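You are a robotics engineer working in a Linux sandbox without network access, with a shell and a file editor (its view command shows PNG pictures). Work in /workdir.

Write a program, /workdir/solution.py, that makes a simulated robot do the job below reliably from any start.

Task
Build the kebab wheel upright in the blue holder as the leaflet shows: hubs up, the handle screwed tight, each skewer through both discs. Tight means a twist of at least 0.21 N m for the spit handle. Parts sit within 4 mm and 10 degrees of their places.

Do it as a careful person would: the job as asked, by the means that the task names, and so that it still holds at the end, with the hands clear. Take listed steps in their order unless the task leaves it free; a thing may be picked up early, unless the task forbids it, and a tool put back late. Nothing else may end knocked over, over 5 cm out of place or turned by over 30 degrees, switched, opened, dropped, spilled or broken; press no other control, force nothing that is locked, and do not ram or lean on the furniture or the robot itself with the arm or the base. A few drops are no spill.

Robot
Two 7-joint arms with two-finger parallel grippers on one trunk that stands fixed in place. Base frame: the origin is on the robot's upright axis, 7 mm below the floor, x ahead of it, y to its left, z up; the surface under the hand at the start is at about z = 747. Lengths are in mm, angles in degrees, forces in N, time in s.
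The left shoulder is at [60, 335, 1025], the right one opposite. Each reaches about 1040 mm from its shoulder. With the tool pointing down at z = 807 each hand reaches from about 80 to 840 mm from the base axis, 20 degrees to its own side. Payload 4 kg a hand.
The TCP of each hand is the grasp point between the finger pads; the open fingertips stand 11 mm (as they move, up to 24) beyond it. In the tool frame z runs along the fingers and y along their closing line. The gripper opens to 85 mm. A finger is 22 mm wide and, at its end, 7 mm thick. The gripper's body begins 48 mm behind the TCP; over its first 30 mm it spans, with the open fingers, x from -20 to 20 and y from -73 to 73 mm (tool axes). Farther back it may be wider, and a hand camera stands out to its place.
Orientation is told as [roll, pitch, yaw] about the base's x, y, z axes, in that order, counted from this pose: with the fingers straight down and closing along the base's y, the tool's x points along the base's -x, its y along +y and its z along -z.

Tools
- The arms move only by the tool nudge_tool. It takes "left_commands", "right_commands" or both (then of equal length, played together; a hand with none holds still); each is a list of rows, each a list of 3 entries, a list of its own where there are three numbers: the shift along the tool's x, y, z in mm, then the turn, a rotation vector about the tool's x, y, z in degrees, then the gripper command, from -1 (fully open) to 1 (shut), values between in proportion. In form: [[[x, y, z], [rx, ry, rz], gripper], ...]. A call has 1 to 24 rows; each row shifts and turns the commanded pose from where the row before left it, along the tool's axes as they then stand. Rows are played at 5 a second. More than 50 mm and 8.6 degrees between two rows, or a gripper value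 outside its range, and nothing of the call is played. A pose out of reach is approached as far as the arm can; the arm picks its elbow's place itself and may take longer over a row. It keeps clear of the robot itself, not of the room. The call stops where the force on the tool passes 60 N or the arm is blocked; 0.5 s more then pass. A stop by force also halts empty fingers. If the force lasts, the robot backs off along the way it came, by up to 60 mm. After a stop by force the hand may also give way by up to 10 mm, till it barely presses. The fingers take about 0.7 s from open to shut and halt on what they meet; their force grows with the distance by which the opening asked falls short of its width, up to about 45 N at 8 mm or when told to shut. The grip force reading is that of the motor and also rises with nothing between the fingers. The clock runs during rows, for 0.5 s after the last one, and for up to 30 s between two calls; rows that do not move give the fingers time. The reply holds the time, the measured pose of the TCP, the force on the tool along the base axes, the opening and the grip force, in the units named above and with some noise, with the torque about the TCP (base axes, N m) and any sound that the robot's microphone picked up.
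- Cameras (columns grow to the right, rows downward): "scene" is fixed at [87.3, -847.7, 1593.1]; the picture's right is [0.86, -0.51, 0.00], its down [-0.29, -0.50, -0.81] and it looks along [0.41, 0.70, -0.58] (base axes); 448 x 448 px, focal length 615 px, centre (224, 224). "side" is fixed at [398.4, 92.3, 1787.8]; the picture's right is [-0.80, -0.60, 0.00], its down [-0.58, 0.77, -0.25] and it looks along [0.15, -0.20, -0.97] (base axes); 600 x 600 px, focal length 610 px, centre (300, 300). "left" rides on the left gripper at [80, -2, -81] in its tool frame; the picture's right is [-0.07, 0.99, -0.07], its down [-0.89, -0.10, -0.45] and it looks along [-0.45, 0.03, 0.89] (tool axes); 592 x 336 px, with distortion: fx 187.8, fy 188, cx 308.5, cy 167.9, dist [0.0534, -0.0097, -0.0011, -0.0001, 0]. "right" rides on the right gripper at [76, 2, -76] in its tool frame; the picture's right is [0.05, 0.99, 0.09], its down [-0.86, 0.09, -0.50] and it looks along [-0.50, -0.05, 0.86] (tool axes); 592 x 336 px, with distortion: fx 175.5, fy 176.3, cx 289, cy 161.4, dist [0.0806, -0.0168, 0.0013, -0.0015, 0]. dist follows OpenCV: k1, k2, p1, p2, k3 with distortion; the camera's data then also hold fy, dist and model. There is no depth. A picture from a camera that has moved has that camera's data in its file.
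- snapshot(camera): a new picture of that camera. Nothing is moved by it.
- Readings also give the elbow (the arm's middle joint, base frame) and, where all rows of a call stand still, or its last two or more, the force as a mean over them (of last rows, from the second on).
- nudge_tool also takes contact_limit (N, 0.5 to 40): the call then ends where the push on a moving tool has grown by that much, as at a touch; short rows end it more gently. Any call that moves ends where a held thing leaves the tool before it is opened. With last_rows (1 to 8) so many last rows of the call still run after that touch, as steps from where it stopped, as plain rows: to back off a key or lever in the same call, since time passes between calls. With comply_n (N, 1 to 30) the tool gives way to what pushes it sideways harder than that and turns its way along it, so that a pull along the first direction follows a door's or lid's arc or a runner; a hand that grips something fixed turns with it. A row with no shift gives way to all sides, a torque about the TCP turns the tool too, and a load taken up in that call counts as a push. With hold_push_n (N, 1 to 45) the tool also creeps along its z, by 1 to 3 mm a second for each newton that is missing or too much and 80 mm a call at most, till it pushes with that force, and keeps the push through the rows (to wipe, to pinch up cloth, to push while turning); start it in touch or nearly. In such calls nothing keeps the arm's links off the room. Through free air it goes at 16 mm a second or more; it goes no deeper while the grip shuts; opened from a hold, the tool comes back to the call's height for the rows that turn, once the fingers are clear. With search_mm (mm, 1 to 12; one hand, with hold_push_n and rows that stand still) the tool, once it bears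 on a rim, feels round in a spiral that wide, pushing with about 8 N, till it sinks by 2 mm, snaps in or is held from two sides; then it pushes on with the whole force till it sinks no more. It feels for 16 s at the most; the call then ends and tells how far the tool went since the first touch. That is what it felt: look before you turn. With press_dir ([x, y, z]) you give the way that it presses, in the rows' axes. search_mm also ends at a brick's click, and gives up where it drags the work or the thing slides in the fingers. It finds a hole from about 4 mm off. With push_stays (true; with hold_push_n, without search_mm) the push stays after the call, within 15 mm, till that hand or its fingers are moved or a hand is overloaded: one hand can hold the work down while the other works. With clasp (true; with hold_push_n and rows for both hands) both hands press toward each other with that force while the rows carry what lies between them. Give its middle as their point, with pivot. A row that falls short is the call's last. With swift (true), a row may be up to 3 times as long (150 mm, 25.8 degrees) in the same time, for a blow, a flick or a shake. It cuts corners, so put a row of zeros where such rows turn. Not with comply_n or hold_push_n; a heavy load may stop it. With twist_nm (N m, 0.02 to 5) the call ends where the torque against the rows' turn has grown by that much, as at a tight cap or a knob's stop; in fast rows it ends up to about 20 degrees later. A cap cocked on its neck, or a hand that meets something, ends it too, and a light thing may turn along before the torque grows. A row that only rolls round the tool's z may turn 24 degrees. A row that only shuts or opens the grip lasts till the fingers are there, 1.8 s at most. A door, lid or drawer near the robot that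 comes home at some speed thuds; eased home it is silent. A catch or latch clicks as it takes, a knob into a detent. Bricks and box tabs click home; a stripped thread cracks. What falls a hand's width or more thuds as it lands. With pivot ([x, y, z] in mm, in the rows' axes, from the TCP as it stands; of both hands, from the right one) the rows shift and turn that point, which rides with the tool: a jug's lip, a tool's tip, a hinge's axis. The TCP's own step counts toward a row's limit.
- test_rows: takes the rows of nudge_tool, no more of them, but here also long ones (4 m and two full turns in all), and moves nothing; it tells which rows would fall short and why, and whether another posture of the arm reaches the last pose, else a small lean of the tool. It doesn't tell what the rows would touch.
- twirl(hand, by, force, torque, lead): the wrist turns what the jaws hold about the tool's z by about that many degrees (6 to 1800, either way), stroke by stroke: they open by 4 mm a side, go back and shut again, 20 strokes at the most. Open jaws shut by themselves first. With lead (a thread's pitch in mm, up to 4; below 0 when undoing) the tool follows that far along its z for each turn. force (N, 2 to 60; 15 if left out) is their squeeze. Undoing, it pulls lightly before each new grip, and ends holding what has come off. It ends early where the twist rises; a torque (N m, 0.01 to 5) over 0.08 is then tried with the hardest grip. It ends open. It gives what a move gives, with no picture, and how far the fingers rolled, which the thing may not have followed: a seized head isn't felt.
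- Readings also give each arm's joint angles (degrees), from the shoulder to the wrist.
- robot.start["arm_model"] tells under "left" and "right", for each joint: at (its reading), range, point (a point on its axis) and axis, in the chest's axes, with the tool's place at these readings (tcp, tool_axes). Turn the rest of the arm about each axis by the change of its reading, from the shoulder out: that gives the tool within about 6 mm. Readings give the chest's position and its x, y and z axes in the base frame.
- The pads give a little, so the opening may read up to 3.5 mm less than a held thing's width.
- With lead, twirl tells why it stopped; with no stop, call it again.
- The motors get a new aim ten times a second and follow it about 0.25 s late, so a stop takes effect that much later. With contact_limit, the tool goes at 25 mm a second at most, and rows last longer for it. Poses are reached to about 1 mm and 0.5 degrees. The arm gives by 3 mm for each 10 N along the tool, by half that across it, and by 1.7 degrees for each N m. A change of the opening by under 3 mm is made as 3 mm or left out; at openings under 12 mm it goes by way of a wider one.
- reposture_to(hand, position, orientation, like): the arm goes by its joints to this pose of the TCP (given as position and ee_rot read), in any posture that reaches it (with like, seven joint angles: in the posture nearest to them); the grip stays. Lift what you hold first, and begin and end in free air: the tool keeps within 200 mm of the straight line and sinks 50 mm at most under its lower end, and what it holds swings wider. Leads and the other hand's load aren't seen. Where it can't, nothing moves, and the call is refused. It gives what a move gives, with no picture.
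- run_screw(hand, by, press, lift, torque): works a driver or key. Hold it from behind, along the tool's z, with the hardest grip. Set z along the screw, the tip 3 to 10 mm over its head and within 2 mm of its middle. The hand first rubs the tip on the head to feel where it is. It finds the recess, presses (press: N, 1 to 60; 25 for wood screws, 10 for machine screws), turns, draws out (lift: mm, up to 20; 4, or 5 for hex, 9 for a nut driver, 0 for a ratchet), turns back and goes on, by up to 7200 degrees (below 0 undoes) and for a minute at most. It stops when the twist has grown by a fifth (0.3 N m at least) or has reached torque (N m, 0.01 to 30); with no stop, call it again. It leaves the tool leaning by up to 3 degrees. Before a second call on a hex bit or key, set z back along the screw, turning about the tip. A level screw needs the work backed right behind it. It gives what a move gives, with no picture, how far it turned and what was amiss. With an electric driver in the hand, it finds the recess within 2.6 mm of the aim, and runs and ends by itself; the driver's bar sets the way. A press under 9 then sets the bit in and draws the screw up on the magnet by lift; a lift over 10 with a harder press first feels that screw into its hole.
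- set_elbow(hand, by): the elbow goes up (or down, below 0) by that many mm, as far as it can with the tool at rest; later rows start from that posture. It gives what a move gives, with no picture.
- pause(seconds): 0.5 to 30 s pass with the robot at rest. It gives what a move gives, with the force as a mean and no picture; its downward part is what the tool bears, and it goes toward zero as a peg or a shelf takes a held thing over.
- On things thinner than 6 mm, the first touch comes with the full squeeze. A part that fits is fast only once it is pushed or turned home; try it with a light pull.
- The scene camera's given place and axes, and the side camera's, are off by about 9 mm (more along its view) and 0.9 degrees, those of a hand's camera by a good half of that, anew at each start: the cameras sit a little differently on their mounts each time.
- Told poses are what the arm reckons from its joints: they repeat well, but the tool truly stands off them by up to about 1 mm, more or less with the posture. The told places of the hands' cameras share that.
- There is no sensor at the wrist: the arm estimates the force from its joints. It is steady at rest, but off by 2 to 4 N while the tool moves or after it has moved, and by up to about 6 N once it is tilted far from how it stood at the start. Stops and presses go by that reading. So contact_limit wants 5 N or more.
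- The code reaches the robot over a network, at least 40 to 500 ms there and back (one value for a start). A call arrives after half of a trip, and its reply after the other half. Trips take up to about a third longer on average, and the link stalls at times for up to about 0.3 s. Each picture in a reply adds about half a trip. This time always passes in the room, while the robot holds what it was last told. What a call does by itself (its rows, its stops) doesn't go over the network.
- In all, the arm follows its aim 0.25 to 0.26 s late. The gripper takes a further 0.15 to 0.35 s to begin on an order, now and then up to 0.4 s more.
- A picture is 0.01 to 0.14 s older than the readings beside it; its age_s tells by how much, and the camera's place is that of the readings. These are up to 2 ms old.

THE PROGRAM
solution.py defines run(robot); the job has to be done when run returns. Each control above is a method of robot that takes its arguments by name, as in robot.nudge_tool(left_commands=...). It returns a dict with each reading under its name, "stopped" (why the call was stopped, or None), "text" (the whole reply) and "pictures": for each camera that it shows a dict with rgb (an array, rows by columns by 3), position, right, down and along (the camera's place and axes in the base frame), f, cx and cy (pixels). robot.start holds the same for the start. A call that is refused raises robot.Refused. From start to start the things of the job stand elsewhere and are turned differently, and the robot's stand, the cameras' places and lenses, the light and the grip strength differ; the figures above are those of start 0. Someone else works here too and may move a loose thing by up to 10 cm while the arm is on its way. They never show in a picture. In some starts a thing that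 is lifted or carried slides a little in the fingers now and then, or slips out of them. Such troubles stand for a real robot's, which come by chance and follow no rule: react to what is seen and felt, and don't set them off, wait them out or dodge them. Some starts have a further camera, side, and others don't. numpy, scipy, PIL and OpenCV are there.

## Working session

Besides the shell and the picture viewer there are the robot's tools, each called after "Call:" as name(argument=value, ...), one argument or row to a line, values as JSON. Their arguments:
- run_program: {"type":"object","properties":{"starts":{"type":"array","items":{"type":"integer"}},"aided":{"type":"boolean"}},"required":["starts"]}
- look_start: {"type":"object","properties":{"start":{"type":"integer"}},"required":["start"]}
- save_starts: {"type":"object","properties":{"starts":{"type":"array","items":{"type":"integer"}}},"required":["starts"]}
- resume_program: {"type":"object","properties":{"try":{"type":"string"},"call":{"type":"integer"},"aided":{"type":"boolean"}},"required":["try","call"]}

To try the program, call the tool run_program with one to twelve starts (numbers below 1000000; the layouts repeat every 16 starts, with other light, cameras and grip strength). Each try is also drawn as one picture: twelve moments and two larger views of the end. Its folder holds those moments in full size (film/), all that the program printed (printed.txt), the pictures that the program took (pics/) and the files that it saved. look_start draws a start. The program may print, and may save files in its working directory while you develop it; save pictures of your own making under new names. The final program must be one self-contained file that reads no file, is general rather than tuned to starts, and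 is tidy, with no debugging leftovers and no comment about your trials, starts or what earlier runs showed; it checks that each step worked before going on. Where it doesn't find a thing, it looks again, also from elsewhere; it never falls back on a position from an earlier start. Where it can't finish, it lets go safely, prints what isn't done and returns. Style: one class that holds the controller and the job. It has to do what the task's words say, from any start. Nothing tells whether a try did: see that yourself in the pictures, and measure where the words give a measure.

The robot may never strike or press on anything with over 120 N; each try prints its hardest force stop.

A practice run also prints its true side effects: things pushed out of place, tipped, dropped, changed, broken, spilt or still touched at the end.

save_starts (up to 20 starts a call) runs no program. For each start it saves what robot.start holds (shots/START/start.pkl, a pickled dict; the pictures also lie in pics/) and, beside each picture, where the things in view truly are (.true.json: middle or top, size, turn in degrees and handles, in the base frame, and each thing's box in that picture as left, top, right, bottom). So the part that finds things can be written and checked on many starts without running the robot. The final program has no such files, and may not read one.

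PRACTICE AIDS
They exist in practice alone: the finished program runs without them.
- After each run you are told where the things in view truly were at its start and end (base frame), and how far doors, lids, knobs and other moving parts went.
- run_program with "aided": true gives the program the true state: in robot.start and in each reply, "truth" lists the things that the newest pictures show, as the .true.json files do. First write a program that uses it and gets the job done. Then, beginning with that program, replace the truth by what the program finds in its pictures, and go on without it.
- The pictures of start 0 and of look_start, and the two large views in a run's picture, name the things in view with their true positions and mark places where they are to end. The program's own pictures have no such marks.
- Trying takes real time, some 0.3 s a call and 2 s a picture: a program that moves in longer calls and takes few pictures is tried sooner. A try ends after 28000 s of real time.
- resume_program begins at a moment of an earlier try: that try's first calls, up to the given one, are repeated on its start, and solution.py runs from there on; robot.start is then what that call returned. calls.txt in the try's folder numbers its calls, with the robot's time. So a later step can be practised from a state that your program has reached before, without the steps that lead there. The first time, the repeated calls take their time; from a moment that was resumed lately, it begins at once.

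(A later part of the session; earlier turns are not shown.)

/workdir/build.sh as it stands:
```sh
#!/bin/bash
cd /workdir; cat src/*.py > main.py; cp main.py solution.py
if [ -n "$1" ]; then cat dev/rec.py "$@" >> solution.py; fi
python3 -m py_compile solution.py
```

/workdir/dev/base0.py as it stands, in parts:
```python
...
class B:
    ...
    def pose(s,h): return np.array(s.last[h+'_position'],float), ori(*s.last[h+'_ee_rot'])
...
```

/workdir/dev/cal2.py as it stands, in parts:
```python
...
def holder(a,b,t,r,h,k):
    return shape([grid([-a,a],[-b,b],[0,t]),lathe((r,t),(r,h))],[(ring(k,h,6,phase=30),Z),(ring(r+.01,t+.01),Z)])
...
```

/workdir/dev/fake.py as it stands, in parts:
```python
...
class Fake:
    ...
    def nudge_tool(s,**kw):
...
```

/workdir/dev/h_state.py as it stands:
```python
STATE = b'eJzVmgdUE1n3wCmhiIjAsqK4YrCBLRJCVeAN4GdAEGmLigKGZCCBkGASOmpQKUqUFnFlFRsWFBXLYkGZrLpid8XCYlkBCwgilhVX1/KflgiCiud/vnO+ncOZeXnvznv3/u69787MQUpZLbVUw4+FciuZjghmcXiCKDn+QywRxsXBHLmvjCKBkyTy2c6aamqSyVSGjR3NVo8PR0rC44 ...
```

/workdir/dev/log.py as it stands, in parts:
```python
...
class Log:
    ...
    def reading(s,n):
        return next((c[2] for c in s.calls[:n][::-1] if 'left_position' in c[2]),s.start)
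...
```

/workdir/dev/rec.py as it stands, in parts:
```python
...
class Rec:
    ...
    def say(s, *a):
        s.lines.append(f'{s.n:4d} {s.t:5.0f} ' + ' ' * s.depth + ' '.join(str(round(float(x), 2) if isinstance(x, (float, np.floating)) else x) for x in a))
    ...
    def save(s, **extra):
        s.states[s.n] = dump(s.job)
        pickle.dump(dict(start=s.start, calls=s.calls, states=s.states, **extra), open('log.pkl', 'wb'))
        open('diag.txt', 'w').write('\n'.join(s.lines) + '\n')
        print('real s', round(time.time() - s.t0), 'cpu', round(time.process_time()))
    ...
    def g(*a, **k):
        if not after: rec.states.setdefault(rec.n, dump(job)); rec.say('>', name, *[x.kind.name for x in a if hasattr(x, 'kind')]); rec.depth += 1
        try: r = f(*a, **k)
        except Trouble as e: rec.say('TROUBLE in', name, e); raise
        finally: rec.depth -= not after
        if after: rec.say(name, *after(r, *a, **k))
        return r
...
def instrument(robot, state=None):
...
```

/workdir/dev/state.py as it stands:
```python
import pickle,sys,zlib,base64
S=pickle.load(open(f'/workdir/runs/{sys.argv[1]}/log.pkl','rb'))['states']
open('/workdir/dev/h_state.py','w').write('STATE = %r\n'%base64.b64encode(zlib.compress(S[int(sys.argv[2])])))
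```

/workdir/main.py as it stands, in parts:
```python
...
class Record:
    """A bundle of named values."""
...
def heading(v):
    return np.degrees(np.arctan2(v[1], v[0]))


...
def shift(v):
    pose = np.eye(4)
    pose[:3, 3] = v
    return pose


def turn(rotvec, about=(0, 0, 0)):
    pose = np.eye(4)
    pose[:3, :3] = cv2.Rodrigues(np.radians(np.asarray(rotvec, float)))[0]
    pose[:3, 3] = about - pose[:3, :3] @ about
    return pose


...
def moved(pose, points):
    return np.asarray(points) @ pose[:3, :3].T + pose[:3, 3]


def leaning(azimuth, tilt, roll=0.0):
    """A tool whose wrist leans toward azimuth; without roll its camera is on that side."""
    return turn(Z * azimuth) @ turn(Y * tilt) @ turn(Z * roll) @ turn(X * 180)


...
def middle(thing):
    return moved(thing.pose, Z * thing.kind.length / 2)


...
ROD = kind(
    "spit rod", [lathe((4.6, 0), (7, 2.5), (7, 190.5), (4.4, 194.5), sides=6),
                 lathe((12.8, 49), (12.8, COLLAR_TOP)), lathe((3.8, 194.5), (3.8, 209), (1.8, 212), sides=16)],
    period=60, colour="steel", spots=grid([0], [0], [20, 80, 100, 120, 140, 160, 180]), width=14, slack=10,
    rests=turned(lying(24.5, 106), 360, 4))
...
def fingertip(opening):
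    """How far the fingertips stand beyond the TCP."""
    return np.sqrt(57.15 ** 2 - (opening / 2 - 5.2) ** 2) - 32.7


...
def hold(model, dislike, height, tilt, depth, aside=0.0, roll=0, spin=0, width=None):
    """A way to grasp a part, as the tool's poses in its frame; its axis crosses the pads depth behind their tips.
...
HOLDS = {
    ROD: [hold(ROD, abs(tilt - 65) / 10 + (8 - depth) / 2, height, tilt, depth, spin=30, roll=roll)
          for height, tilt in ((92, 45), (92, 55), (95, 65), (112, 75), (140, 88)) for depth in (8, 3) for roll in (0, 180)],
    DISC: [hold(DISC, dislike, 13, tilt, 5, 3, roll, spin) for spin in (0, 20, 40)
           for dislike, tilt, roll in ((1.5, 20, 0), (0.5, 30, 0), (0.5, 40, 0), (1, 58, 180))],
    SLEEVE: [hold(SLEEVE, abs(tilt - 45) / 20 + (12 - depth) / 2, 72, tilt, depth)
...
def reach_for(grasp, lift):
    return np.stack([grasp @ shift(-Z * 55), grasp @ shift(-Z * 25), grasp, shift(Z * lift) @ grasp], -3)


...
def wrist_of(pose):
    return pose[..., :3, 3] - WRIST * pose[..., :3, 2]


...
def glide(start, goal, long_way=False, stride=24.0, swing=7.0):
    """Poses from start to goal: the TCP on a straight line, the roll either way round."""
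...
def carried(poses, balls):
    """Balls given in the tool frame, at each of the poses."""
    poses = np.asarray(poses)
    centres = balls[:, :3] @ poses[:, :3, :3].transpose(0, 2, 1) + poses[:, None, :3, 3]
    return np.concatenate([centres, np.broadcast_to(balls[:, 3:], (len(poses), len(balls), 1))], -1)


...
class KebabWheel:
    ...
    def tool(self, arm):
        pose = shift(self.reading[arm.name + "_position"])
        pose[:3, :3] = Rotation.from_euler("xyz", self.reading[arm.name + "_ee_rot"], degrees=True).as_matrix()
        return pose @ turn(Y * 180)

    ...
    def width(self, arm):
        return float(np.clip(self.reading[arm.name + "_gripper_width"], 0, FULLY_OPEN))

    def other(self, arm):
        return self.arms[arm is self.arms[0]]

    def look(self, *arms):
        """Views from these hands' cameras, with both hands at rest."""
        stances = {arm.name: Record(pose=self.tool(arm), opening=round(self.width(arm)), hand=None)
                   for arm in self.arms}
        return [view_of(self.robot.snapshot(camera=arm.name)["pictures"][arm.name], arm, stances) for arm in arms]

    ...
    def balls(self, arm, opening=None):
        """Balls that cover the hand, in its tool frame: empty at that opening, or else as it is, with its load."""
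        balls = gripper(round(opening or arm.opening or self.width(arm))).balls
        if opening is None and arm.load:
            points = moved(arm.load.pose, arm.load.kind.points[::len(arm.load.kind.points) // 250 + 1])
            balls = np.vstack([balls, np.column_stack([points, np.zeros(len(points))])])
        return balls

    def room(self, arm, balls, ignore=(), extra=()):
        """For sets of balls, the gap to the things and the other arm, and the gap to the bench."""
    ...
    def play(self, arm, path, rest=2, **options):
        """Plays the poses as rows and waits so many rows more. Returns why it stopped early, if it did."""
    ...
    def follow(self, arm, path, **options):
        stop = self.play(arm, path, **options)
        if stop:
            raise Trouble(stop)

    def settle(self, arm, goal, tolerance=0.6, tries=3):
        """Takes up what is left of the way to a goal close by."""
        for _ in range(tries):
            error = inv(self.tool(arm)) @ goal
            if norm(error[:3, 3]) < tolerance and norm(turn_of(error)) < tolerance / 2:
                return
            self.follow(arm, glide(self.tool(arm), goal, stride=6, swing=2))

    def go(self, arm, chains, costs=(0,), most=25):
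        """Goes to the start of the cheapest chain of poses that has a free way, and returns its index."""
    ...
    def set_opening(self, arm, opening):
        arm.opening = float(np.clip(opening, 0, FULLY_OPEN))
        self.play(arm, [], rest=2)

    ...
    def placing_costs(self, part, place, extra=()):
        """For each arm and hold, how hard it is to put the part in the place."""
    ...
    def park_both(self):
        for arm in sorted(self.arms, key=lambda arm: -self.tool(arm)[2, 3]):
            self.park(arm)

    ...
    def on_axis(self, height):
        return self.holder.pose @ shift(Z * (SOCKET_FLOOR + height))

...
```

Call:
run_program(
  starts=[1,7,8,9],
  aided=true,
)

```text
start 1: the program ran to its end; ended at 522 s after 218 calls; force stops 0; side effects: none; picture: runs/009_start1/film.png
truly, at the start (base frame, mm): spit rod middle [676.0, 0.0, 765.0], turned 0.0 degrees; skewer disc middle [424.0, 251.0, 750.0], turned -144.0 degrees; skewer disc middle [571.0, 256.0, 750.0], turned 65.0 degrees; spacer sleeve middle [680.0, 171.0, 799.0], turned -90.0 degrees; kebab skewer middle [497.0, -44.0, 832.0], turned -90.0 degrees; kebab skewer middle [547.0, -44.0, 832.0], turned -90.0 degrees; kebab skewer middle [497.0, -89.0, 832.0], turned -90.0 degrees; kebab skewer middle [547.0, -89.0, 832.0], turned -90.0 degrees; kebab skewer middle [498.0, -136.0, 832.0], turned -90.0 degrees; kebab skewer middle [548.0, -136.0, 832.0], turned -90.0 degrees; spit handle middle [465.0, 126.0, 755.0], turned 73.0 degrees; gas valve middle [510.0, -259.0, 773.0], turned -88.0 degrees; gas valve middle [531.0, -322.0, 773.0], turned -121.0 degrees; gas valve middle [505.0, -399.0, 773.0], turned -127.0 degrees
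truly, at the end (base frame, mm): spit rod middle [535.0, 105.0, 857.0], turned 30.0 degrees; skewer disc middle [535.0, 105.0, 937.0], turned -31.0 degrees; skewer disc middle [535.0, 105.0, 818.0], turned 90.0 degrees; spacer sleeve middle [534.0, 105.0, 878.0], turned -74.0 degrees; kebab skewer middle [497.0, -44.0, 832.0], turned -90.0 degrees; kebab skewer middle [547.0, -44.0, 832.0], turned -90.0 degrees; kebab skewer middle [497.0, -89.0, 832.0], turned -90.0 degrees; kebab skewer middle [547.0, -89.0, 832.0], turned -90.0 degrees; kebab skewer middle [498.0, -136.0, 832.0], turned -90.0 degrees; kebab skewer middle [548.0, -136.0, 832.0], turned -90.0 degrees; spit handle middle [535.0, 105.0, 977.0], turned -31.0 degrees; leaflet middle [869.0, 123.0, 874.0], turned -88.0 degrees; gas valve middle [510.0, -259.0, 773.0], turned -88.0 degrees; igniter cell middle [682.0, -274.0, 770.0], turned -90.0 degrees; gas valve middle [531.0, -322.0, 773.0], turned -121.0 degrees
all done
real s 706 cpu 127

start 7: the program ran to its end; ended at 256 s after 96 calls; force stops 0; side effects: none; picture: runs/009_start7/film.png
truly, at the start (base frame, mm): spit rod middle [739.0, -39.0, 768.0], turned 4.0 degrees; skewer disc middle [501.0, 184.0, 753.0], turned -124.0 degrees; skewer disc middle [711.0, 283.0, 753.0], turned 69.0 degrees; spacer sleeve middle [732.0, 132.0, 801.0], turned -86.0 degrees; kebab skewer middle [563.0, -94.0, 834.0], turned -86.0 degrees; kebab skewer middle [613.0, -90.0, 834.0], turned -86.0 degrees; kebab skewer middle [567.0, -139.0, 834.0], turned -86.0 degrees; kebab skewer middle [617.0, -135.0, 834.0], turned -86.0 degrees; kebab skewer middle [570.0, -186.0, 834.0], turned -86.0 degrees; kebab skewer middle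 [620.0, -182.0, 834.0], turned -86.0 degrees; spit handle middle [641.0, 144.0, 757.0], turned -32.0 degrees; gas valve middle [562.0, -375.0, 775.0], turned -87.0 degrees; gas valve middle [656.0, -295.0, 775.0], turned -93.0 degrees; gas valve middle [605.0, -430.0, 775.0], turned -132.0 degrees
truly, at the end (base frame, mm): spit rod middle [592.0, 58.0, 859.0], turned 34.0 degrees; skewer disc middle [501.0, 184.0, 753.0], turned -124.0 degrees; skewer disc middle [711.0, 283.0, 753.0], turned 69.0 degrees; spacer sleeve middle [732.0, 132.0, 801.0], turned -86.0 degrees; kebab skewer middle [563.0, -94.0, 834.0], turned -86.0 degrees; kebab skewer middle [613.0, -90.0, 834.0], turned -86.0 degrees; kebab skewer middle [567.0, -139.0, 834.0], turned -86.0 degrees; kebab skewer middle [617.0, -135.0, 834.0], turned -86.0 degrees; kebab skewer middle [570.0, -186.0, 834.0], turned -86.0 degrees; kebab skewer middle [620.0, -182.0, 834.0], turned -86.0 degrees; spit handle middle [440.0, -1.0, 766.0], turned 89.0 degrees; leaflet middle [921.0, 104.0, 876.0], turned -85.0 degrees; gas valve middle [656.0, -295.0, 775.0], turned -93.0 degrees; igniter cell middle [763.0, -312.0, 773.0], turned -86.0 degrees; gas valve middle [562.0, -375.0, 775.0], turned -87.0 degrees
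TROUBLE the right hand has no free way
real s 371 cpu 88

start 8: the program ran to its end; ended at 136 s after 41 calls; force stops 0; side effects: none; picture: runs/009_start8/film.png
truly, at the start (base frame, mm): spit rod middle [697.0, -23.0, 771.0], turned 0.0 degrees; skewer disc middle [393.0, 64.0, 756.0], turned 22.0 degrees; skewer disc middle [471.0, 268.0, 756.0], turned 179.0 degrees; spacer sleeve middle [703.0, 148.0, 805.0], turned -90.0 degrees; kebab skewer middle [517.0, -65.0, 838.0], turned -90.0 degrees; kebab skewer middle [567.0, -65.0, 838.0], turned -90.0 degrees; kebab skewer middle [518.0, -110.0, 838.0], turned -90.0 degrees; kebab skewer middle [568.0, -110.0, 838.0], turned -90.0 degrees; kebab skewer middle [517.0, -157.0, 838.0], turned -90.0 degrees; kebab skewer middle [567.0, -157.0, 838.0], turned -90.0 degrees; spit handle middle [623.0, 46.0, 761.0], turned -59.0 degrees; gas valve middle [480.0, -283.0, 779.0], turned -120.0 degrees; gas valve middle [565.0, -326.0, 779.0], turned -101.0 degrees; gas valve middle [482.0, -411.0, 779.0], turned -96.0 degrees; gas valve middle [568.0, -417.0, 779.0], turned -109.0 degrees; igniter cell middle [700.0, -297.0, 776.0], turned -90.0 degrees
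truly, at the end (base frame, mm): spit rod middle [697.0, -23.0, 771.0], turned 0.0 degrees; skewer disc middle [393.0, 64.0, 756.0], turned 22.0 degrees; skewer disc middle [471.0, 268.0, 756.0], turned 179.0 degrees; spacer sleeve middle [703.0, 148.0, 805.0], turned -90.0 degrees; kebab skewer middle [517.0, -65.0, 838.0], turned -90.0 degrees; kebab skewer middle [567.0, -65.0, 838.0], turned -90.0 degrees; kebab skewer middle [518.0, -110.0, 838.0], turned -90.0 degrees; kebab skewer middle [568.0, -110.0, 838.0], turned -90.0 degrees; kebab skewer middle [517.0, -157.0, 838.0], turned -90.0 degrees; kebab skewer middle [567.0, -157.0, 838.0], turned -90.0 degrees; spit handle middle [677.0, 105.0, 761.0], turned 136.0 degrees; leaflet middle [849.0, 162.0, 880.0], turned -86.0 degrees; gas valve middle [482.0, -411.0, 779.0], turned -96.0 degrees; gas valve middle [480.0, -283.0, 779.0], turned -120.0 degrees; gas valve middle [565.0, -326.0, 779.0], turned -101.0 degrees; gas valve middle [568.0, -417.0, 779.0], turned -109.0 degrees
TROUBLE the spit handle slipped out of the fingers
real s 231 cpu 77

start 9: the program ran to its end; ended at 316 s after 129 calls; force stops 0; side effects: none; picture: runs/009_start9/film.png
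truly, at the start (base frame, mm): spit rod middle [727.0, -175.0, 771.0], turned -6.0 degrees; skewer disc middle [446.0, 104.0, 756.0], turned 80.0 degrees; skewer disc middle [786.0, 216.0, 756.0], turned -134.0 degrees; spacer sleeve middle [749.0, -5.0, 804.0], turned -96.0 degrees; kebab skewer middle [544.0, -200.0, 837.0], turned -96.0 degrees; kebab skewer middle [594.0, -205.0, 837.0], turned -96.0 degrees; kebab skewer middle [540.0, -245.0, 837.0], turned -96.0 degrees; kebab skewer middle [590.0, -250.0, 837.0], turned -96.0 degrees; kebab skewer middle [536.0, -292.0, 837.0], turned -96.0 degrees; kebab skewer middle [586.0, -297.0, 837.0], turned -96.0 degrees; spit handle middle [668.0, -177.0, 760.0], turned -141.0 degrees; gas valve middle [478.0, -421.0, 778.0], turned -140.0 degrees; gas valve middle [510.0, -487.0, 778.0], turned -102.0 degrees; gas valve middle [643.0, -455.0, 778.0], turned -88.0 degrees; gas valve middle [591.0, -499.0, 778.0], turned -131.0 degrees; igniter cell middle [705.0, -448.0, 775.0], turned -96.0 degrees
truly, at the end (base frame, mm): spit rod middle [598.0, -56.0, 862.0], turned 24.0 degrees; skewer disc middle [598.0, -56.0, 824.0], turned 84.0 degrees; skewer disc middle [721.0, 276.0, 756.0], turned -134.0 degrees; spacer sleeve middle [598.0, -55.0, 883.0], turned -68.0 degrees; kebab skewer middle [544.0, -200.0, 837.0], turned -96.0 degrees; kebab skewer middle [594.0, -205.0, 837.0], turned -96.0 degrees; kebab skewer middle [540.0, -245.0, 837.0], turned -96.0 degrees; kebab skewer middle [590.0, -250.0, 837.0], turned -96.0 degrees; kebab skewer middle [536.0, -292.0, 837.0], turned -96.0 degrees; kebab skewer middle [586.0, -297.0, 837.0], turned -96.0 degrees; spit handle middle [668.0, -177.0, 760.0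], turned -141.0 degrees; gas valve middle [478.0, -421.0, 778.0], turned -140.0 degrees; gas valve middle [510.0, -487.0, 778.0], turned -102.0 degrees; gas valve middle [591.0, -499.0, 778.0], turned -131.0 degrees; leaflet middle [880.0, -136.0, 879.0], turned -100.0 degrees; gas valve middle [643.0, -455.0, 778.0], turned -88.0 degrees
TROUBLE the skewer disc is no longer where it was
real s 461 cpu 100
```

```bash
cd /workdir && cat > /tmp/d.py <<'E'
exec(open('/workdir/dev/fake.py').read())
for k in (2,10,11):
    f=Fake(k);self=job=f.job
    job.park_both()
    part=job.rod
    place = Record(seat=lambda: self.on_axis(0), gates=[37], targets=[self.holder])
    P=job.placing_costs(part,place);print(k,job.holder.pose[:3,3],middle(part),P[:,::4].round(1),P[:,1::4].round(1))
    for arm in job.arms:
      for way in HOLDS[ROD][::4]:
        ch=reach_for(part.pose@way.poses,12);c=ch[ch[:,2,2,2].argmin()]
        print(arm.name,norm(wrist_of(c)-arm.links.shoulder,axis=1).round(),end=' ')
      print()
E
python3 /tmp/d.py
```

```text
2 [681.42 -19.88 746.81] [ 813.43 -133.75  771.65] [[2.8 1.8 0.8 1.8 3.1]
 [2.9 2.  1.  2.  3.3]] [[4.8 3.8 2.8 4.  5.3]
 [4.9 4.  3.  4.  5.3]]
left [1034. 1020. 1009. 1009.] left [1003.  991.  982.  982.] left [973. 963. 956. 956.] left [949. 942. 936. 937.] left [920. 916. 913. 914.] 
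right [742. 742. 742. 742.] right [745. 745. 745. 745.] right [753. 752. 752. 753.] right [763. 761. 760. 761.] right [778. 774. 772. 773.] 
10 [636.14  95.31 748.48] [783.73   0.26 772.61] [[2.8 1.8 0.8 1.8 3.1]
 [4.8 3.7 2.9 4.2 5.1]] [[4.8 3.8 2.8 3.9 inf]
 [6.8 5.7 4.6 5.6 6.8]]
left [949. 934. 923. 923.] left [917. 904. 895. 895.] left [885. 875. 867. 868.] left [861. 853. 847. 848.] left [831. 827. 824. 825.] 
right [751. 752. 754. 753.] right [757. 757. 758. 759.] right [767. 767. 767. 768.] right [779. 777. 776. 777.] right [796. 792. 789. 791.] 
11 [605.19  69.91 736.66] [754.35 -23.81 761.31] [[2.8 1.8 0.8 1.8 3.1]
 [3.9 2.8 1.7 2.7 4. ]] [[4.8 3.8 2.8 3.8 5.1]
 [5.9 4.8 3.7 4.7 inf]]
left [945. 930. 918. 918.] left [910. 898. 888. 888.] left [877. 866. 858. 859.] left [850. 843. 837. 838.] left [818. 814. 811. 812.] 
right [722. 723. 724. 723.] right [725. 725. 726. 726.] right [734. 733. 733. 734.] right [744. 742. 741. 742.] right [759. 755. 753. 754.] 
```

```bash
cd /workdir && cat > /tmp/d.py <<'E'
exec(open('/workdir/dev/fake.py').read())
f=Fake(10);self=job=f.job
job.park_both();part=job.rod;arm=job.arms[1]
for spin in (0,10,50):
  for h,t in ((92, 55), (100, 65), (112, 75), (120, 88)):
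    out=[]
    for d in (2,4,6):
        way=hold(ROD,0,h,t,d,spin=spin,width=12);ch=reach_for(part.pose@way.poses,12);i=(ch[:,2,2,2]-0.6*ch[:,2,0,2]).argmin();c=ch[i]
        b=carried(c[2:3],job.balls(arm,20));g,l=job.room(arm,b,ignore=[part]);out+=[g[0],l[0]]
    print(spin,t,norm(wrist_of(c[2])-arm.links.shoulder).round(),np.array(out))
E
python3 /tmp/d.py; grep -n -A60 "pick spit handle" runs/009_start1/diag.txt | cut -c1-200 | tail -28; grep -E "insert |> pick|> shift|bore|take|!" runs/009_start1/diag.txt | cut -c1-130 | head -70
```

```text
0 55 625.0 [-8.18  8.64 -7.86  7.22 -7.54  5.8 ]
0 65 620.0 [-10.49   9.94 -10.39   8.37 -10.28   6.8 ]
0 75 622.0 [-7.22 11.4  -6.52  9.73 -5.82  8.06]
0 88 640.0 [-4.63 13.49 -4.78 11.75 -4.84 10.02]
10 55 589.0 [-33.44   6.92 -32.18   5.66 -30.88   4.41]
10 65 579.0 [-42.77   8.07 -41.3    6.68 -39.83   5.29]
10 75 578.0 [-29.8    9.36 -29.22   7.88 -28.54   6.4 ]
10 88 596.0 [-24.55  11.21 -23.98   9.67 -23.41   8.14]
50 55 667.0 [ 4.71 10.83  3.17  9.29  1.63  7.75]
50 65 666.0 [ 6.12 12.24  4.42 10.54  2.72  8.83]
50 75 671.0 [ 7.71 13.83  5.9  12.02  4.08 10.2 ]
50 88 689.0 [ 9.97 16.09  8.09 14.21  6.22 12.33]
136: 187   462 > pick spit handle
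137- 191   477  approach 62 2.37 left [-147.  -53.   93.] az 136 tilt 14 cam 133 w 37.7 F [-0.8, 2.2, -1.5] phi 15
138- 192   477  measure 0.51 handle [-134.6  -65.8   23.9] tilt 0.9 yaw -2.7 ERR [-1.4  1.2  1.8] ttilt 0 tyaw -2
139- 196   486  take 27.4
140- 199   500 watch right [ 48. -91. 249.] az -66 tilt 65 cam 169 w 84.7 F [-0.2, -1.1, 0.7]
141- 201   500 sight 
142-                0.58 handle* [ -0.3  -0.7 269.9] tilt 0.6 yaw 15.6 ERR [-0.1  0.4 -0.1] ttilt 1 tyaw 16 
143-                0.44 disc [ -0.1  -1.9 197.8] tilt 0.5 yaw -0.4 ERR [0.1 0.2 1.7] ttilt 0 tyaw -1
144- 206   506 sight 
145-                0.51 handle* [  0.6  -2.3 253.9] tilt 0.7 yaw 15.5 ERR [-0.2 -0.3 -0.2] ttilt 0 tyaw 15 
146-                0.41 disc [ -0.2  -2.  197.7] tilt 0.5 yaw -0.4 ERR [0.  0.  1.7] ttilt 0 tyaw -1
147- 209   509 sight 
148-                0.53 handle* [  0.1  -1.9 249.6] tilt 0.5 yaw 14.8 ERR [ 0.4  0.1 -0.4] ttilt 0 tyaw 14 
149-                0.41 disc [ -0.1  -1.6 197.6] tilt 0.4 yaw -0.5 ERR [0.2 0.4 1.6] ttilt 0 tyaw -1
150- 210   514 ! nudge_tool ['stopped in row 12 (left hand): the force on the tool changed by as much as was asked']
151- 210   514 touch [ -5.4  -3.3 255.3] cam -167.8 27.4 [-2.1, 0.7, -0.8] [-0.21, -0.16, 0.08]
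152- 212   514 sight 
153-                0.36 handle* [ -0.7  -2.3 236.5] tilt 3.2 yaw 15.8 ERR [-0.5 -0.3  0.5] ttilt 0 tyaw 14 
154-                0.39 disc [ -0.4  -2.  197.5] tilt 0.6 yaw -0.5 ERR [-0.2  0.1  1.5] ttilt 0 tyaw -1
155- 213   514    truth [('it rod', [535.0, 105.0, 857.0], 30.0, 0), ('r disc', [535.0, 105.0, 937.0], -31.0, 0), ('r disc', [535.0, 105.0, 818.0], 90.0, 0), ('handle', [536.0, 105.0, 977.0], -31.0, 0
156- 217   520 sight 
157-                0.43 disc [ -0.6  -1.9 197.8] tilt 0.6 yaw -0.3 ERR [-0.4  0.2  1.7] ttilt 0 tyaw -1 
158-                0.53 handle [ -0.8  -1.6 236.3] tilt 1.5 yaw 18.0 ERR [-0.6  0.4  0.2] ttilt 0 tyaw 14
159- 218   520    truth [('it rod', [535.0, 105.0, 857.0], 30.0, 0), ('r disc', [535.0, 105.0, 937.0], -31.0, 0), ('r disc', [535.0, 105.0, 818.0], 90.0, 0), ('handle', [535.0, 105.0, 977.0], -31.0, 0
  22    50 > find_bore
  25    90  bore [np.float64(-0.03284446205976421), np.float64(0.3129521051153745)]
  30   108  bore [np.float64(0.9952294828008551), np.float64(0.04567593752009348)]
  32   117  > shift_aside spit handle
  39   137   take 28.1
  44   149     insert 24.29 [0.81 2.15 0.06] [ 1.66  0.21 -0.23] False
  47   153     insert 24.49 [ 0.03 -0.28 -0.  ] [ 0.11  0.29 -0.17] False
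  50   156     insert 7.78 [-0.28  0.23 -0.  ] [ 0.1  -0.11 -0.87] None
  54   164     ! nudge_tool ['stopped in row 8 (right hand): the force on the tool changed by as much as was asked']
  63   183 > pick spit rod
  70   201  take 14.4
  76   222   insert 61.79 [ 1.42  0.2  -0.01] [-0.31  0.28  0.32] False
  79   226   insert 61.93 [-0.3  -0.32 -0.  ] [ 0.11 -0.02 -0.44] False
  82   230   insert 44.76 [ 0.42 -0.25 -0.  ] [-0.05  0.08  0.24] None
  86   240   ! nudge_tool ['stopped in row 13 (right hand): the force on the tool changed by as much as was asked']
  92   247 > pick skewer disc
 103   281  take 25.9
 108   292   insert 177.41 [ 0.71 -1.52  0.  ] [-0.35  0.39 -0.41] False
 112   297   insert 176.46 [ 0.57  0.36 -0.  ] [-0.39  0.08 -0.08] False
 115   302   insert 162.64 [-0.    1.53  0.  ] [ 0.08  0.04 -0.29] None
 119   307   insert 162.73 [ 0.16 -0.56  0.  ] [-0.01 -0.01  0.11] None
 130   329 > pick spacer sleeve
 141   363  take 21.5
 145   371   insert 159.39 [-0.01 -0.26  0.  ] [-0.13 -0.78  0.  ] False
 148   374   insert 143.49 [-0.25 -0.24 -0.  ] [-0.1  -0.36  0.  ] None
 152   388   ! nudge_tool ['stopped in row 24 (left hand): the force on the tool changed by as much as was asked']
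 158   394 > pick skewer disc
 169   426  take 25.5
 174   441   insert 59.61 [-0.43 -0.88  0.01] [-0.3   0.11 -0.16] False
 177   446   insert 42.84 [ 0.7  -0.15 -0.  ] [0.15 0.27 0.45] None
 181   456   ! nudge_tool ['stopped in row 12 (left hand): the force on the tool changed by as much as was asked']
 187   462 > pick spit handle
 196   486  take 27.4
 210   514 ! nudge_tool ['stopped in row 12 (left hand): the force on the tool changed by as much as was asked']
```

```bash
cd /workdir && cat > dev/h_x2.py <<'E'
def run(robot):
    rec, job = instrument(robot, STATE); self = job
    def st(tag, arm): rec.say(tag, (job.tool(arm)[:3, 3] - job.holder.pose[:3, 3]).round(1), 'cam', round(heading(job.tool(arm)[:, 0]), 1), job.width(arm), job.reading[arm.name + '_ft_force'], job.reading[arm.name + '_wrist_torque'])
    def tr(arm):
        job.look(job.other(arm)); rec.say('   truth', *[(t['name'][-3:], t['centre'][2], t['yaw'], t['tilt']) for t in rec.truth if t['name'] in ('spit handle', 'spit rod', 'skewer disc')])
    try:
        arm = job.arms[0]; top = job.discs[1].pose
        c = moved(top, Z * 72); c[:2] = middle(job.handle)[:2]
        at = lambda a, dz=0: shift(c + Z * (fingertip(27) - 22 + dz)) @ leaning(a, 0)
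        job.go(arm, [[at(170, 40)]])
        job.follow(arm, glide(job.tool(arm), at(170), stride=8)); job.settle(arm, at(170))
        for k in range(40):
            job.set_opening(arm, 0); st('grip', arm); p = job.tool(arm)
            stop = job.play(arm, [shift(-Z * 1.25 * a / 360) @ turn(-Z * a, p[:3, 3]) @ p for a in range(8, 121, 8)], twist_nm=0.3); st('turned', arm)
            if stop or k % 3 == 2 or k < 3: tr(arm)
            if stop: break
            job.set_opening(arm, 38); p = job.tool(arm)
            job.follow(arm, glide(p, shift(Z * (p[2, 3] - at(170)[2, 3])) @ at(170), swing=8.5))
        job.reading = rec.pause(seconds=1); st('rest', arm)
        job.set_opening(arm, 38); st('open', arm); tr(arm)
        print('all done')
    except Trouble as e: print('TROUBLE', e)
    except Exception: print(traceback.format_exc()[-600:])
    finally: rec.save()
E
python3 dev/state.py 009_start1 218; ./build.sh dev/h_state.py dev/h_x2.py
```

```text
(no output)
```

Call:
resume_program(
  try="runs/009_start1",
  call=218,
  aided=true,
)

```text
start 1: the program ran to its end; ended at 534 s after 7 calls; force stops 0; side effects: kb handle is still touched; picture: runs/010_start1/film.png
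truly, at the start (base frame, mm): spit rod middle [676.0, 0.0, 765.0], turned 0.0 degrees; skewer disc middle [424.0, 251.0, 750.0], turned -144.0 degrees; skewer disc middle [571.0, 256.0, 750.0], turned 65.0 degrees; spacer sleeve middle [680.0, 171.0, 799.0], turned -90.0 degrees; kebab skewer middle [497.0, -44.0, 832.0], turned -90.0 degrees; kebab skewer middle [547.0, -44.0, 832.0], turned -90.0 degrees; kebab skewer middle [497.0, -89.0, 832.0], turned -90.0 degrees; kebab skewer middle [547.0, -89.0, 832.0], turned -90.0 degrees; kebab skewer middle [498.0, -136.0, 832.0], turned -90.0 degrees; kebab skewer middle [548.0, -136.0, 832.0], turned -90.0 degrees; spit handle middle [465.0, 126.0, 755.0], turned 73.0 degrees; gas valve middle [510.0, -259.0, 773.0], turned -88.0 degrees; gas valve middle [531.0, -322.0, 773.0], turned -121.0 degrees; gas valve middle [505.0, -399.0, 773.0], turned -127.0 degrees
truly, at the end (base frame, mm): spit rod middle [535.0, 105.0, 857.0], turned 28.0 degrees; skewer disc middle [534.0, 105.0, 937.0], turned -33.0 degrees; skewer disc middle [535.0, 105.0, 818.0], turned 87.0 degrees; spacer sleeve middle [534.0, 105.0, 878.0], turned -76.0 degrees; kebab skewer middle [497.0, -44.0, 832.0], turned -90.0 degrees; kebab skewer middle [547.0, -44.0, 832.0], turned -90.0 degrees; kebab skewer middle [497.0, -89.0, 832.0], turned -90.0 degrees; kebab skewer middle [547.0, -89.0, 832.0], turned -90.0 degrees; kebab skewer middle [498.0, -136.0, 832.0], turned -90.0 degrees; kebab skewer middle [548.0, -136.0, 832.0], turned -90.0 degrees; spit handle middle [534.0, 105.0, 977.0], turned -90.0 degrees; leaflet middle [869.0, 123.0, 874.0], turned -88.0 degrees; gas valve middle [510.0, -259.0, 773.0], turned -88.0 degrees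; igniter cell middle [682.0, -274.0, 770.0], turned -90.0 degrees; gas valve middle [531.0, -322.0, 773.0], turned -121.0 degrees
TROUBLE the left hand fell short of its way
real s 17 cpu 2
```

```bash
cd /workdir && cut -c1-200 runs/010_start1/diag.txt | head -80
```

```text
   6   532 grip [ -0.4  -1.9 262.2] cam 170.0 27.8 [-2.0, 2.0, -1.8] [-0.34, 0.11, 0.08]
   7   534 ! nudge_tool ['left hand out of reach, approached as far as the arm can: row 8 (row 8: joint 6, 7 at its end (1 is at the shoulder); short by 1.0 mm and 5.0 degrees)']
```

```bash
cd /workdir && sed -i 's/at(170/at(300/g' dev/h_x2.py; ./build.sh dev/h_state.py dev/h_x2.py
```

```text
(no output)
```

Call:
resume_program(
  try="runs/009_start1",
  call=218,
  aided=true,
)

```text
start 1: the program ran to its end; ended at 773 s after 92 calls; force stops 0; side effects: none; picture: runs/011_start1/film.png
truly, at the start (base frame, mm): spit rod middle [676.0, 0.0, 765.0], turned 0.0 degrees; skewer disc middle [424.0, 251.0, 750.0], turned -144.0 degrees; skewer disc middle [571.0, 256.0, 750.0], turned 65.0 degrees; spacer sleeve middle [680.0, 171.0, 799.0], turned -90.0 degrees; kebab skewer middle [497.0, -44.0, 832.0], turned -90.0 degrees; kebab skewer middle [547.0, -44.0, 832.0], turned -90.0 degrees; kebab skewer middle [497.0, -89.0, 832.0], turned -90.0 degrees; kebab skewer middle [547.0, -89.0, 832.0], turned -90.0 degrees; kebab skewer middle [498.0, -136.0, 832.0], turned -90.0 degrees; kebab skewer middle [548.0, -136.0, 832.0], turned -90.0 degrees; spit handle middle [465.0, 126.0, 755.0], turned 73.0 degrees; gas valve middle [510.0, -259.0, 773.0], turned -88.0 degrees; gas valve middle [531.0, -322.0, 773.0], turned -121.0 degrees; gas valve middle [505.0,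 -399.0, 773.0], turned -127.0 degrees
truly, at the end (base frame, mm): skewer disc middle [535.0, 105.0, 937.0], turned -31.0 degrees; skewer disc middle [535.0, 105.0, 818.0], turned 89.0 degrees; spacer sleeve middle [534.0, 105.0, 878.0], turned -75.0 degrees; kebab skewer middle [497.0, -44.0, 832.0], turned -90.0 degrees; kebab skewer middle [547.0, -44.0, 832.0], turned -90.0 degrees; kebab skewer middle [497.0, -89.0, 832.0], turned -90.0 degrees; kebab skewer middle [547.0, -89.0, 832.0], turned -90.0 degrees; kebab skewer middle [498.0, -136.0, 832.0], turned -90.0 degrees; kebab skewer middle [548.0, -136.0, 832.0], turned -90.0 degrees; spit handle middle [535.0, 105.0, 969.0], turned -37.0 degrees; leaflet middle [869.0, 123.0, 874.0], turned -88.0 degrees; gas valve middle [510.0, -259.0, 773.0], turned -88.0 degrees; igniter cell middle [682.0, -274.0, 770.0], turned -90.0 degrees; gas valve middle [531.0, -322.0, 773.0], turned -121.0 degrees
all done
real s 397 cpu 2
```

```bash
cd /workdir && cut -c1-200 runs/011_start1/diag.txt | head -80
```

```text
   7   536 grip [ -0.1  -1.7 262.2] cam -60.0 28.1 [-0.1, -0.1, -1.2] [-0.09, 0.33, -0.02]
   8   542 turned [ -0.1  -1.7 261.8] cam -179.7 28.1 [0.4, 0.3, -1.9] [-0.19, 0.22, 0.04]
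   9   542    truth ('isc', 937.0, -34.0, 0) ('isc', 818.0, 87.0, 0) ('dle', 976.0, -151.0, 0)
  12   550 grip [ -0.3  -1.9 262. ] cam -59.9 28.1 [-1.0, 0.5, -1.5] [-0.06, 0.03, 0.08]
  13   554 turned [ -0.   -1.9 261.5] cam -179.8 28.1 [-2.0, 1.3, -2.4] [-0.25, 0.01, 0.04]
  14   554    truth ('isc', 937.0, -33.0, 0) ('isc', 818.0, 87.0, 0) ('dle', 976.0, 89.0, 0)
  17   562 grip [ -0.5  -1.6 262.1] cam -59.9 28.1 [-2.9, 1.6, -1.7] [-0.26, -0.27, 0.01]
  18   566 turned [ -0.4  -1.5 261.6] cam -179.9 28.1 [0.0, 0.9, -0.5] [0.14, -0.23, 0.04]
  19   566    truth ('isc', 938.0, -33.0, 0) ('isc', 819.0, 88.0, 0) ('dle', 976.0, -31.0, 0)
  22   574 grip [ -0.6  -1.9 262. ] cam -60.3 28.1 [-1.1, 0.0, -2.3] [0.12, 0.11, 0.05]
  23   578 turned [ -0.2  -1.8 261.5] cam 180.0 28.1 [0.7, 0.7, -2.7] [-0.03, 0.28, 0.02]
  26   585 grip [ -0.4  -2.1 262.4] cam -60.1 28.1 [-0.3, 0.5, -2.5] [-0.12, 0.15, 0.04]
  27   589 turned [ -0.1  -2.  261.9] cam 179.9 28.1 [2.4, 2.4, -1.9] [-0.15, 0.52, 0.09]
  30   596 grip [ -1.2  -1.4 262.5] cam -60.2 28.1 [-1.6, 1.3, -1.6] [-0.22, 0.02, 0.01]
  31   601 turned [ -0.7  -1.7 262. ] cam 179.9 28.1 [0.2, 2.9, -3.6] [-0.3, -0.03, -0.1]
  32   601    truth ('isc', 938.0, -31.0, 0) ('isc', 819.0, 89.0, 0) ('dle', 974.0, -29.0, 1)
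  35   609 grip [ -1.1  -1.4 262.4] cam -60.0 28.1 [-0.3, 2.2, -1.3] [-0.36, 0.19, 0.04]
  36   613 turned [ -0.6  -1.6 262. ] cam -179.9 28.1 [-1.0, -0.2, -2.2] [0.29, -0.13, 0.06]
  39   620 grip [ -0.6  -1.6 261.9] cam -60.3 28.1 [-0.8, 0.8, -2.1] [-0.19, 0.13, -0.11]
  40   626 turned [ -0.5  -1.2 261.5] cam 179.8 28.1 [-0.7, -0.2, -1.6] [-0.23, -0.19, -0.01]
  43   634 grip [ -1.   -1.4 262.3] cam -60.1 28.1 [-1.8, 1.9, -2.1] [-0.2, 0.06, 0.07]
  44   638 turned [ -0.4  -1.2 261.9] cam -179.8 28.1 [-0.3, 0.7, -0.3] [-0.41, -0.15, -0.12]
  45   638    truth ('isc', 938.0, -32.0, 0) ('isc', 819.0, 88.0, 0) ('dle', 973.0, -28.0, 0)
  48   646 grip [ -0.4  -1.6 261.8] cam -59.9 28.1 [-0.9, 0.7, -1.1] [-0.1, 0.27, -0.12]
  49   654 turned [ -0.9  -1.5 261.5] cam -179.9 28.1 [2.0, 1.1, -1.9] [-0.26, 0.13, 0.1]
  52   662 grip [ -0.5  -1.9 262.1] cam -60.0 28.1 [-0.7, 0.8, -2.9] [-0.05, 0.01, 0.11]
  53   667 turned [ -0.8  -1.  261.4] cam -179.8 28.1 [0.3, 0.5, -2.6] [-0.12, 0.19, 0.09]
  56   675 grip [ -1.2  -1.6 262.3] cam -60.0 28.1 [-1.4, 0.7, -1.6] [0.0, 0.0, -0.1]
  57   682 turned [ -0.5  -1.5 261.9] cam 179.9 28.1 [-0.7, 0.4, -3.0] [-0.24, -0.15, 0.03]
  58   682    truth ('isc', 938.0, -31.0, 0) ('isc', 819.0, 89.0, 0) ('dle', 972.0, -28.0, 0)
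  61   690 grip [ -1.   -1.7 262. ] cam -60.2 28.1 [0.5, 1.6, -1.5] [-0.17, 0.3, 0.08]
  62   694 turned [ -0.4  -1.2 261.8] cam 180.0 28.1 [0.0, 1.7, -1.3] [-0.27, 0.32, -0.05]
  65   701 grip [ -0.9  -1.4 262.7] cam -60.0 28.1 [-1.4, 1.2, -2.0] [-0.17, -0.06, -0.04]
  66   707 turned [ -0.8  -1.4 262.2] cam 179.8 28.1 [-0.3, 1.6, -1.4] [-0.37, 0.12, 0.05]
  69   715 grip [ -0.6  -1.1 262.4] cam -60.0 28.1 [-0.8, 1.3, -1.3] [-0.12, 0.04, -0.07]
  70   720 turned [ -0.2  -1.5 261.9] cam -179.8 28.1 [1.1, 0.3, -2.3] [-0.23, 0.1, -0.07]
  71   720    truth ('isc', 938.0, -32.0, 0) ('isc', 819.0, 88.0, 0) ('dle', 971.0, -28.0, 0)
  74   728 grip [ -1.3  -1.4 262.5] cam -60.3 28.1 [-1.5, 0.8, -1.8] [-0.2, -0.16, -0.07]
  75   734 turned [ -0.9  -1.4 262.1] cam 179.9 28.1 [-0.4, 2.1, -1.4] [-0.27, 0.03, 0.07]
  78   741 grip [ -1.1  -1.4 262.4] cam -60.3 28.1 [-1.3, 1.5, -1.5] [-0.39, 0.08, 0.0]
  79   746 turned [ -0.9  -1.2 262. ] cam 179.9 28.1 [1.0, 1.7, -1.0] [-0.23, 0.34, 0.21]
  82   753 grip [ -0.8  -1.9 262.5] cam -60.2 28.1 [0.6, 2.1, -2.2] [-0.19, 0.16, -0.07]
  83   759 turned [ -0.6  -1.5 262.1] cam -179.7 28.1 [-0.1, 0.5, -2.1] [-0.1, 0.14, 0.07]
  84   759    truth ('isc', 937.0, -33.0, 0) ('isc', 818.0, 87.0, 0) ('dle', 969.0, -26.0, 0)
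  87   767 grip [ -0.4  -2.8 262.8] cam -59.9 28.1 [-0.5, 1.0, -1.5] [-0.19, 0.29, -0.04]
  88   768 ! nudge_tool ['stopped in row 3 (left hand): the torque grew by the amount asked']
  88   768 turned [ -0.   -2.4 262.7] cam -75.6 27.8 [0.5, 3.1, -1.5] [-0.3, 0.29, -0.04]
  89   768    truth ('isc', 937.0, -31.0, 0) ('isc', 818.0, 89.0, 0) ('dle', 969.0, -37.0, 0)
  90   771 rest [ -0.1  -1.9 262.8] cam -75.5 27.8 [0.2, 3.0, -1.7] [-0.3, 0.28, -0.04]
  91   772 open [ -0.1  -1.9 262.8] cam -75.5 38.5 [0.3, 2.9, -1.6] [-0.3, 0.29, -0.02]
  92   772    truth ('isc', 937.0, -31.0, 0) ('isc', 818.0, 89.0, 0) ('dle', 969.0, -37.0, 0)
```

```bash
cd /workdir && cat > dev/h_x3.py <<'E'
def run(robot):
    rec, job = instrument(robot, STATE); self = job
    def tr(arm):
        job.look(job.other(arm)); return [(t['centre'][2], t['yaw']) for t in rec.truth if t['name'] in ('spit handle', 'skewer disc')]
    try:
        arm = job.arms[0]; arm.opening = 0
        for k, a in enumerate([20] * 5 + [5] * 4 + [2] * 10 + [4] * 11):
            r = job.reading = rec.nudge_tool(left_commands=[[[0, 0, a / 288], [0, 0, min(a, 5)], 1]] * max(1, a // 5) + [[[0, 0, 0], [0, 0, 0], 1]] * 2 if a < 20 else [[[0, 0, 5 / 288], [0, 0, 5], 1]] * 4)
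            rec.say(a, round(heading(job.tool(arm)[:, 0]), 1), job.width(arm), r['left_ft_force'], r['left_wrist_torque'], tr(arm) if k % 2 else '')
        job.set_opening(arm, 38)
        print('all done')
    except Trouble as e: print('TROUBLE', e)
    except Exception: print(traceback.format_exc()[-600:])
    finally: rec.save()
E
./build.sh dev/h_state.py dev/h_x3.py; head -3 runs/011_start1/calls.txt; tail -12 runs/011_start1/calls.txt
```

```text
1 3.1 s nudge_tool
2 5.8 s nudge_tool
3 8.0 s nudge_tool
299 751.2 s nudge_tool
300 753.0 s nudge_tool
301 759.2 s nudge_tool
302 759.5 s snapshot
303 761.2 s nudge_tool
304 765.3 s nudge_tool
305 767.0 s nudge_tool
306 768.5 s nudge_tool
307 768.8 s snapshot
308 770.7 s pause
309 772.3 s nudge_tool
310 772.5 s snapshot
```

Call:
resume_program(
  try="runs/011_start1",
  call=300,
  aided=true,
)

```text
start 1: the program ran to its end; ended at 804 s after 47 calls; force stops 0; side effects: none; picture: runs/012_start1/film.png
truly, at the start (base frame, mm): spit rod middle [676.0, 0.0, 765.0], turned 0.0 degrees; skewer disc middle [424.0, 251.0, 750.0], turned -144.0 degrees; skewer disc middle [571.0, 256.0, 750.0], turned 65.0 degrees; spacer sleeve middle [680.0, 171.0, 799.0], turned -90.0 degrees; kebab skewer middle [497.0, -44.0, 832.0], turned -90.0 degrees; kebab skewer middle [547.0, -44.0, 832.0], turned -90.0 degrees; kebab skewer middle [497.0, -89.0, 832.0], turned -90.0 degrees; kebab skewer middle [547.0, -89.0, 832.0], turned -90.0 degrees; kebab skewer middle [498.0, -136.0, 832.0], turned -90.0 degrees; kebab skewer middle [548.0, -136.0, 832.0], turned -90.0 degrees; spit handle middle [465.0, 126.0, 755.0], turned 73.0 degrees; gas valve middle [510.0, -259.0, 773.0], turned -88.0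 degrees; gas valve middle [531.0, -322.0, 773.0], turned -121.0 degrees; gas valve middle [505.0, -399.0, 773.0], turned -127.0 degrees
truly, at the end (base frame, mm): skewer disc middle [535.0, 105.0, 937.0], turned -34.0 degrees; skewer disc middle [535.0, 105.0, 818.0], turned 87.0 degrees; spacer sleeve middle [535.0, 105.0, 878.0], turned -77.0 degrees; kebab skewer middle [497.0, -44.0, 832.0], turned -90.0 degrees; kebab skewer middle [547.0, -44.0, 832.0], turned -90.0 degrees; kebab skewer middle [497.0, -89.0, 832.0], turned -90.0 degrees; kebab skewer middle [547.0, -89.0, 832.0], turned -90.0 degrees; kebab skewer middle [498.0, -136.0, 832.0], turned -90.0 degrees; kebab skewer middle [548.0, -136.0, 832.0], turned -90.0 degrees; spit handle middle [535.0, 105.0, 969.0], turned -50.0 degrees; leaflet middle [869.0, 123.0, 874.0], turned -88.0 degrees; gas valve middle [510.0, -259.0, 773.0], turned -88.0 degrees; igniter cell middle [682.0, -274.0, 770.0], turned -90.0 degrees; gas valve middle [531.0, -322.0, 773.0], turned -121.0 degrees
all done
real s 131 cpu 2
```

```bash
cd /workdir && cut -c1-200 runs/012_start1/diag.txt | head -80
```

```text
   2   756 20 -80.3 28.1 [-2.3, 0.8, -0.3] [0.03, -0.04, -0.02] 
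   4   757 20 -100.2 28.1 [0.1, 0.8, -1.6] [-0.01, -0.03, 0.03] [(938.0, -32.0), (819.0, 88.0), (970.0, 53.0)]
   5   759 20 -120.2 28.1 [0.2, 1.6, -1.7] [-0.22, 0.25, 0.1] 
   7   761 20 -139.9 28.1 [-1.3, 0.2, -1.8] [0.1, -0.05, -0.04] [(938.0, -32.0), (819.0, 88.0), (970.0, 14.0)]
   8   763 20 -160.4 28.1 [-0.7, 2.2, -1.2] [-0.14, 0.15, -0.04] 
  10   764 5 -165.1 28.1 [-0.3, -1.2, -0.5] [0.2, 0.26, 0.02] [(937.0, -32.0), (818.0, 88.0), (969.0, -12.0)]
  11   766 5 -169.9 28.1 [-1.2, 1.7, -2.2] [-0.37, 0.01, 0.07] 
  13   767 5 -175.1 28.1 [0.2, 2.4, -2.1] [-0.34, 0.17, -0.05] [(937.0, -33.0), (818.0, 87.0), (969.0, -22.0)]
  14   769 5 -179.9 28.1 [0.6, 2.2, -0.8] [-0.21, 0.15, 0.12] 
  16   770 2 178.1 28.1 [2.4, 0.1, -1.2] [0.0, 0.18, 0.08] [(937.0, -33.0), (818.0, 87.0), (969.0, -28.0)]
  17   772 2 176.1 28.1 [0.9, 0.6, -0.3] [-0.23, 0.03, 0.15] 
  19   774 2 174.5 28.1 [0.5, 0.5, -2.2] [-0.42, -0.07, 0.18] [(937.0, -33.0), (818.0, 87.0), (969.0, -32.0)]
  20   775 2 172.2 28.1 [-0.4, -1.1, -1.7] [-0.19, -0.24, 0.22] 
  22   777 2 170.6 28.1 [1.3, -0.6, -0.7] [-0.06, -0.01, 0.06] [(937.0, -33.0), (818.0, 87.0), (969.0, -36.0)]
  23   778 2 168.5 28.1 [1.1, 1.0, -2.1] [-0.26, 0.05, 0.16] 
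  25   780 2 166.2 27.8 [-0.4, 0.1, -0.9] [-0.06, -0.1, 0.1] [(937.0, -34.0), (818.0, 86.0), (969.0, -37.0)]
  26   782 2 164.2 27.8 [-1.6, -1.0, -3.3] [0.15, -0.08, 0.12] 
  28   783 2 162.1 27.8 [-1.4, 2.8, -2.8] [-0.45, -0.09, 0.16] [(937.0, -34.0), (818.0, 86.0), (969.0, -37.0)]
  29   785 2 160.4 27.4 [-0.2, 0.4, -1.8] [-0.01, 0.19, 0.15] 
  31   786 4 156.3 27.4 [-1.8, 0.5, -0.3] [-0.06, 0.05, 0.16] [(937.0, -34.0), (818.0, 86.0), (969.0, -40.0)]
  32   788 4 152.6 26.6 [0.9, 0.8, -0.9] [-0.05, 0.37, 0.33] 
  34   789 4 148.4 27.4 [0.8, -0.9, 0.7] [0.11, 0.19, 0.39] [(937.0, -34.0), (818.0, 86.0), (969.0, -45.0)]
  35   791 4 144.5 27.4 [-1.8, 0.3, -1.1] [-0.14, -0.06, 0.39] 
  37   792 4 140.6 27.8 [-1.6, 1.5, -1.6] [-0.19, 0.03, 0.45] [(937.0, -35.0), (818.0, 86.0), (969.0, -50.0)]
  38   794 4 136.5 27.8 [-1.0, 2.4, -1.9] [-0.33, 0.07, 0.41] 
  40   795 4 132.6 28.1 [-1.8, 2.2, -1.5] [-0.12, -0.13, 0.39] [(937.0, -34.0), (818.0, 86.0), (969.0, -50.0)]
  41   797 4 128.4 28.1 [-0.9, 2.4, -1.1] [0.18, -0.18, 0.43] 
  43   798 4 124.3 27.8 [-1.9, 3.6, -1.1] [0.01, 0.0, 0.3] [(937.0, -34.0), (818.0, 86.0), (969.0, -50.0)]
  44   800 4 120.1 27.8 [-0.6, 3.3, -0.7] [-0.1, -0.17, 0.16] 
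  46   802 4 116.5 27.4 [0.2, 2.9, -0.5] [0.16, 0.02, 0.13] [(937.0, -34.0), (818.0, 86.0), (969.0, -50.0)]
```

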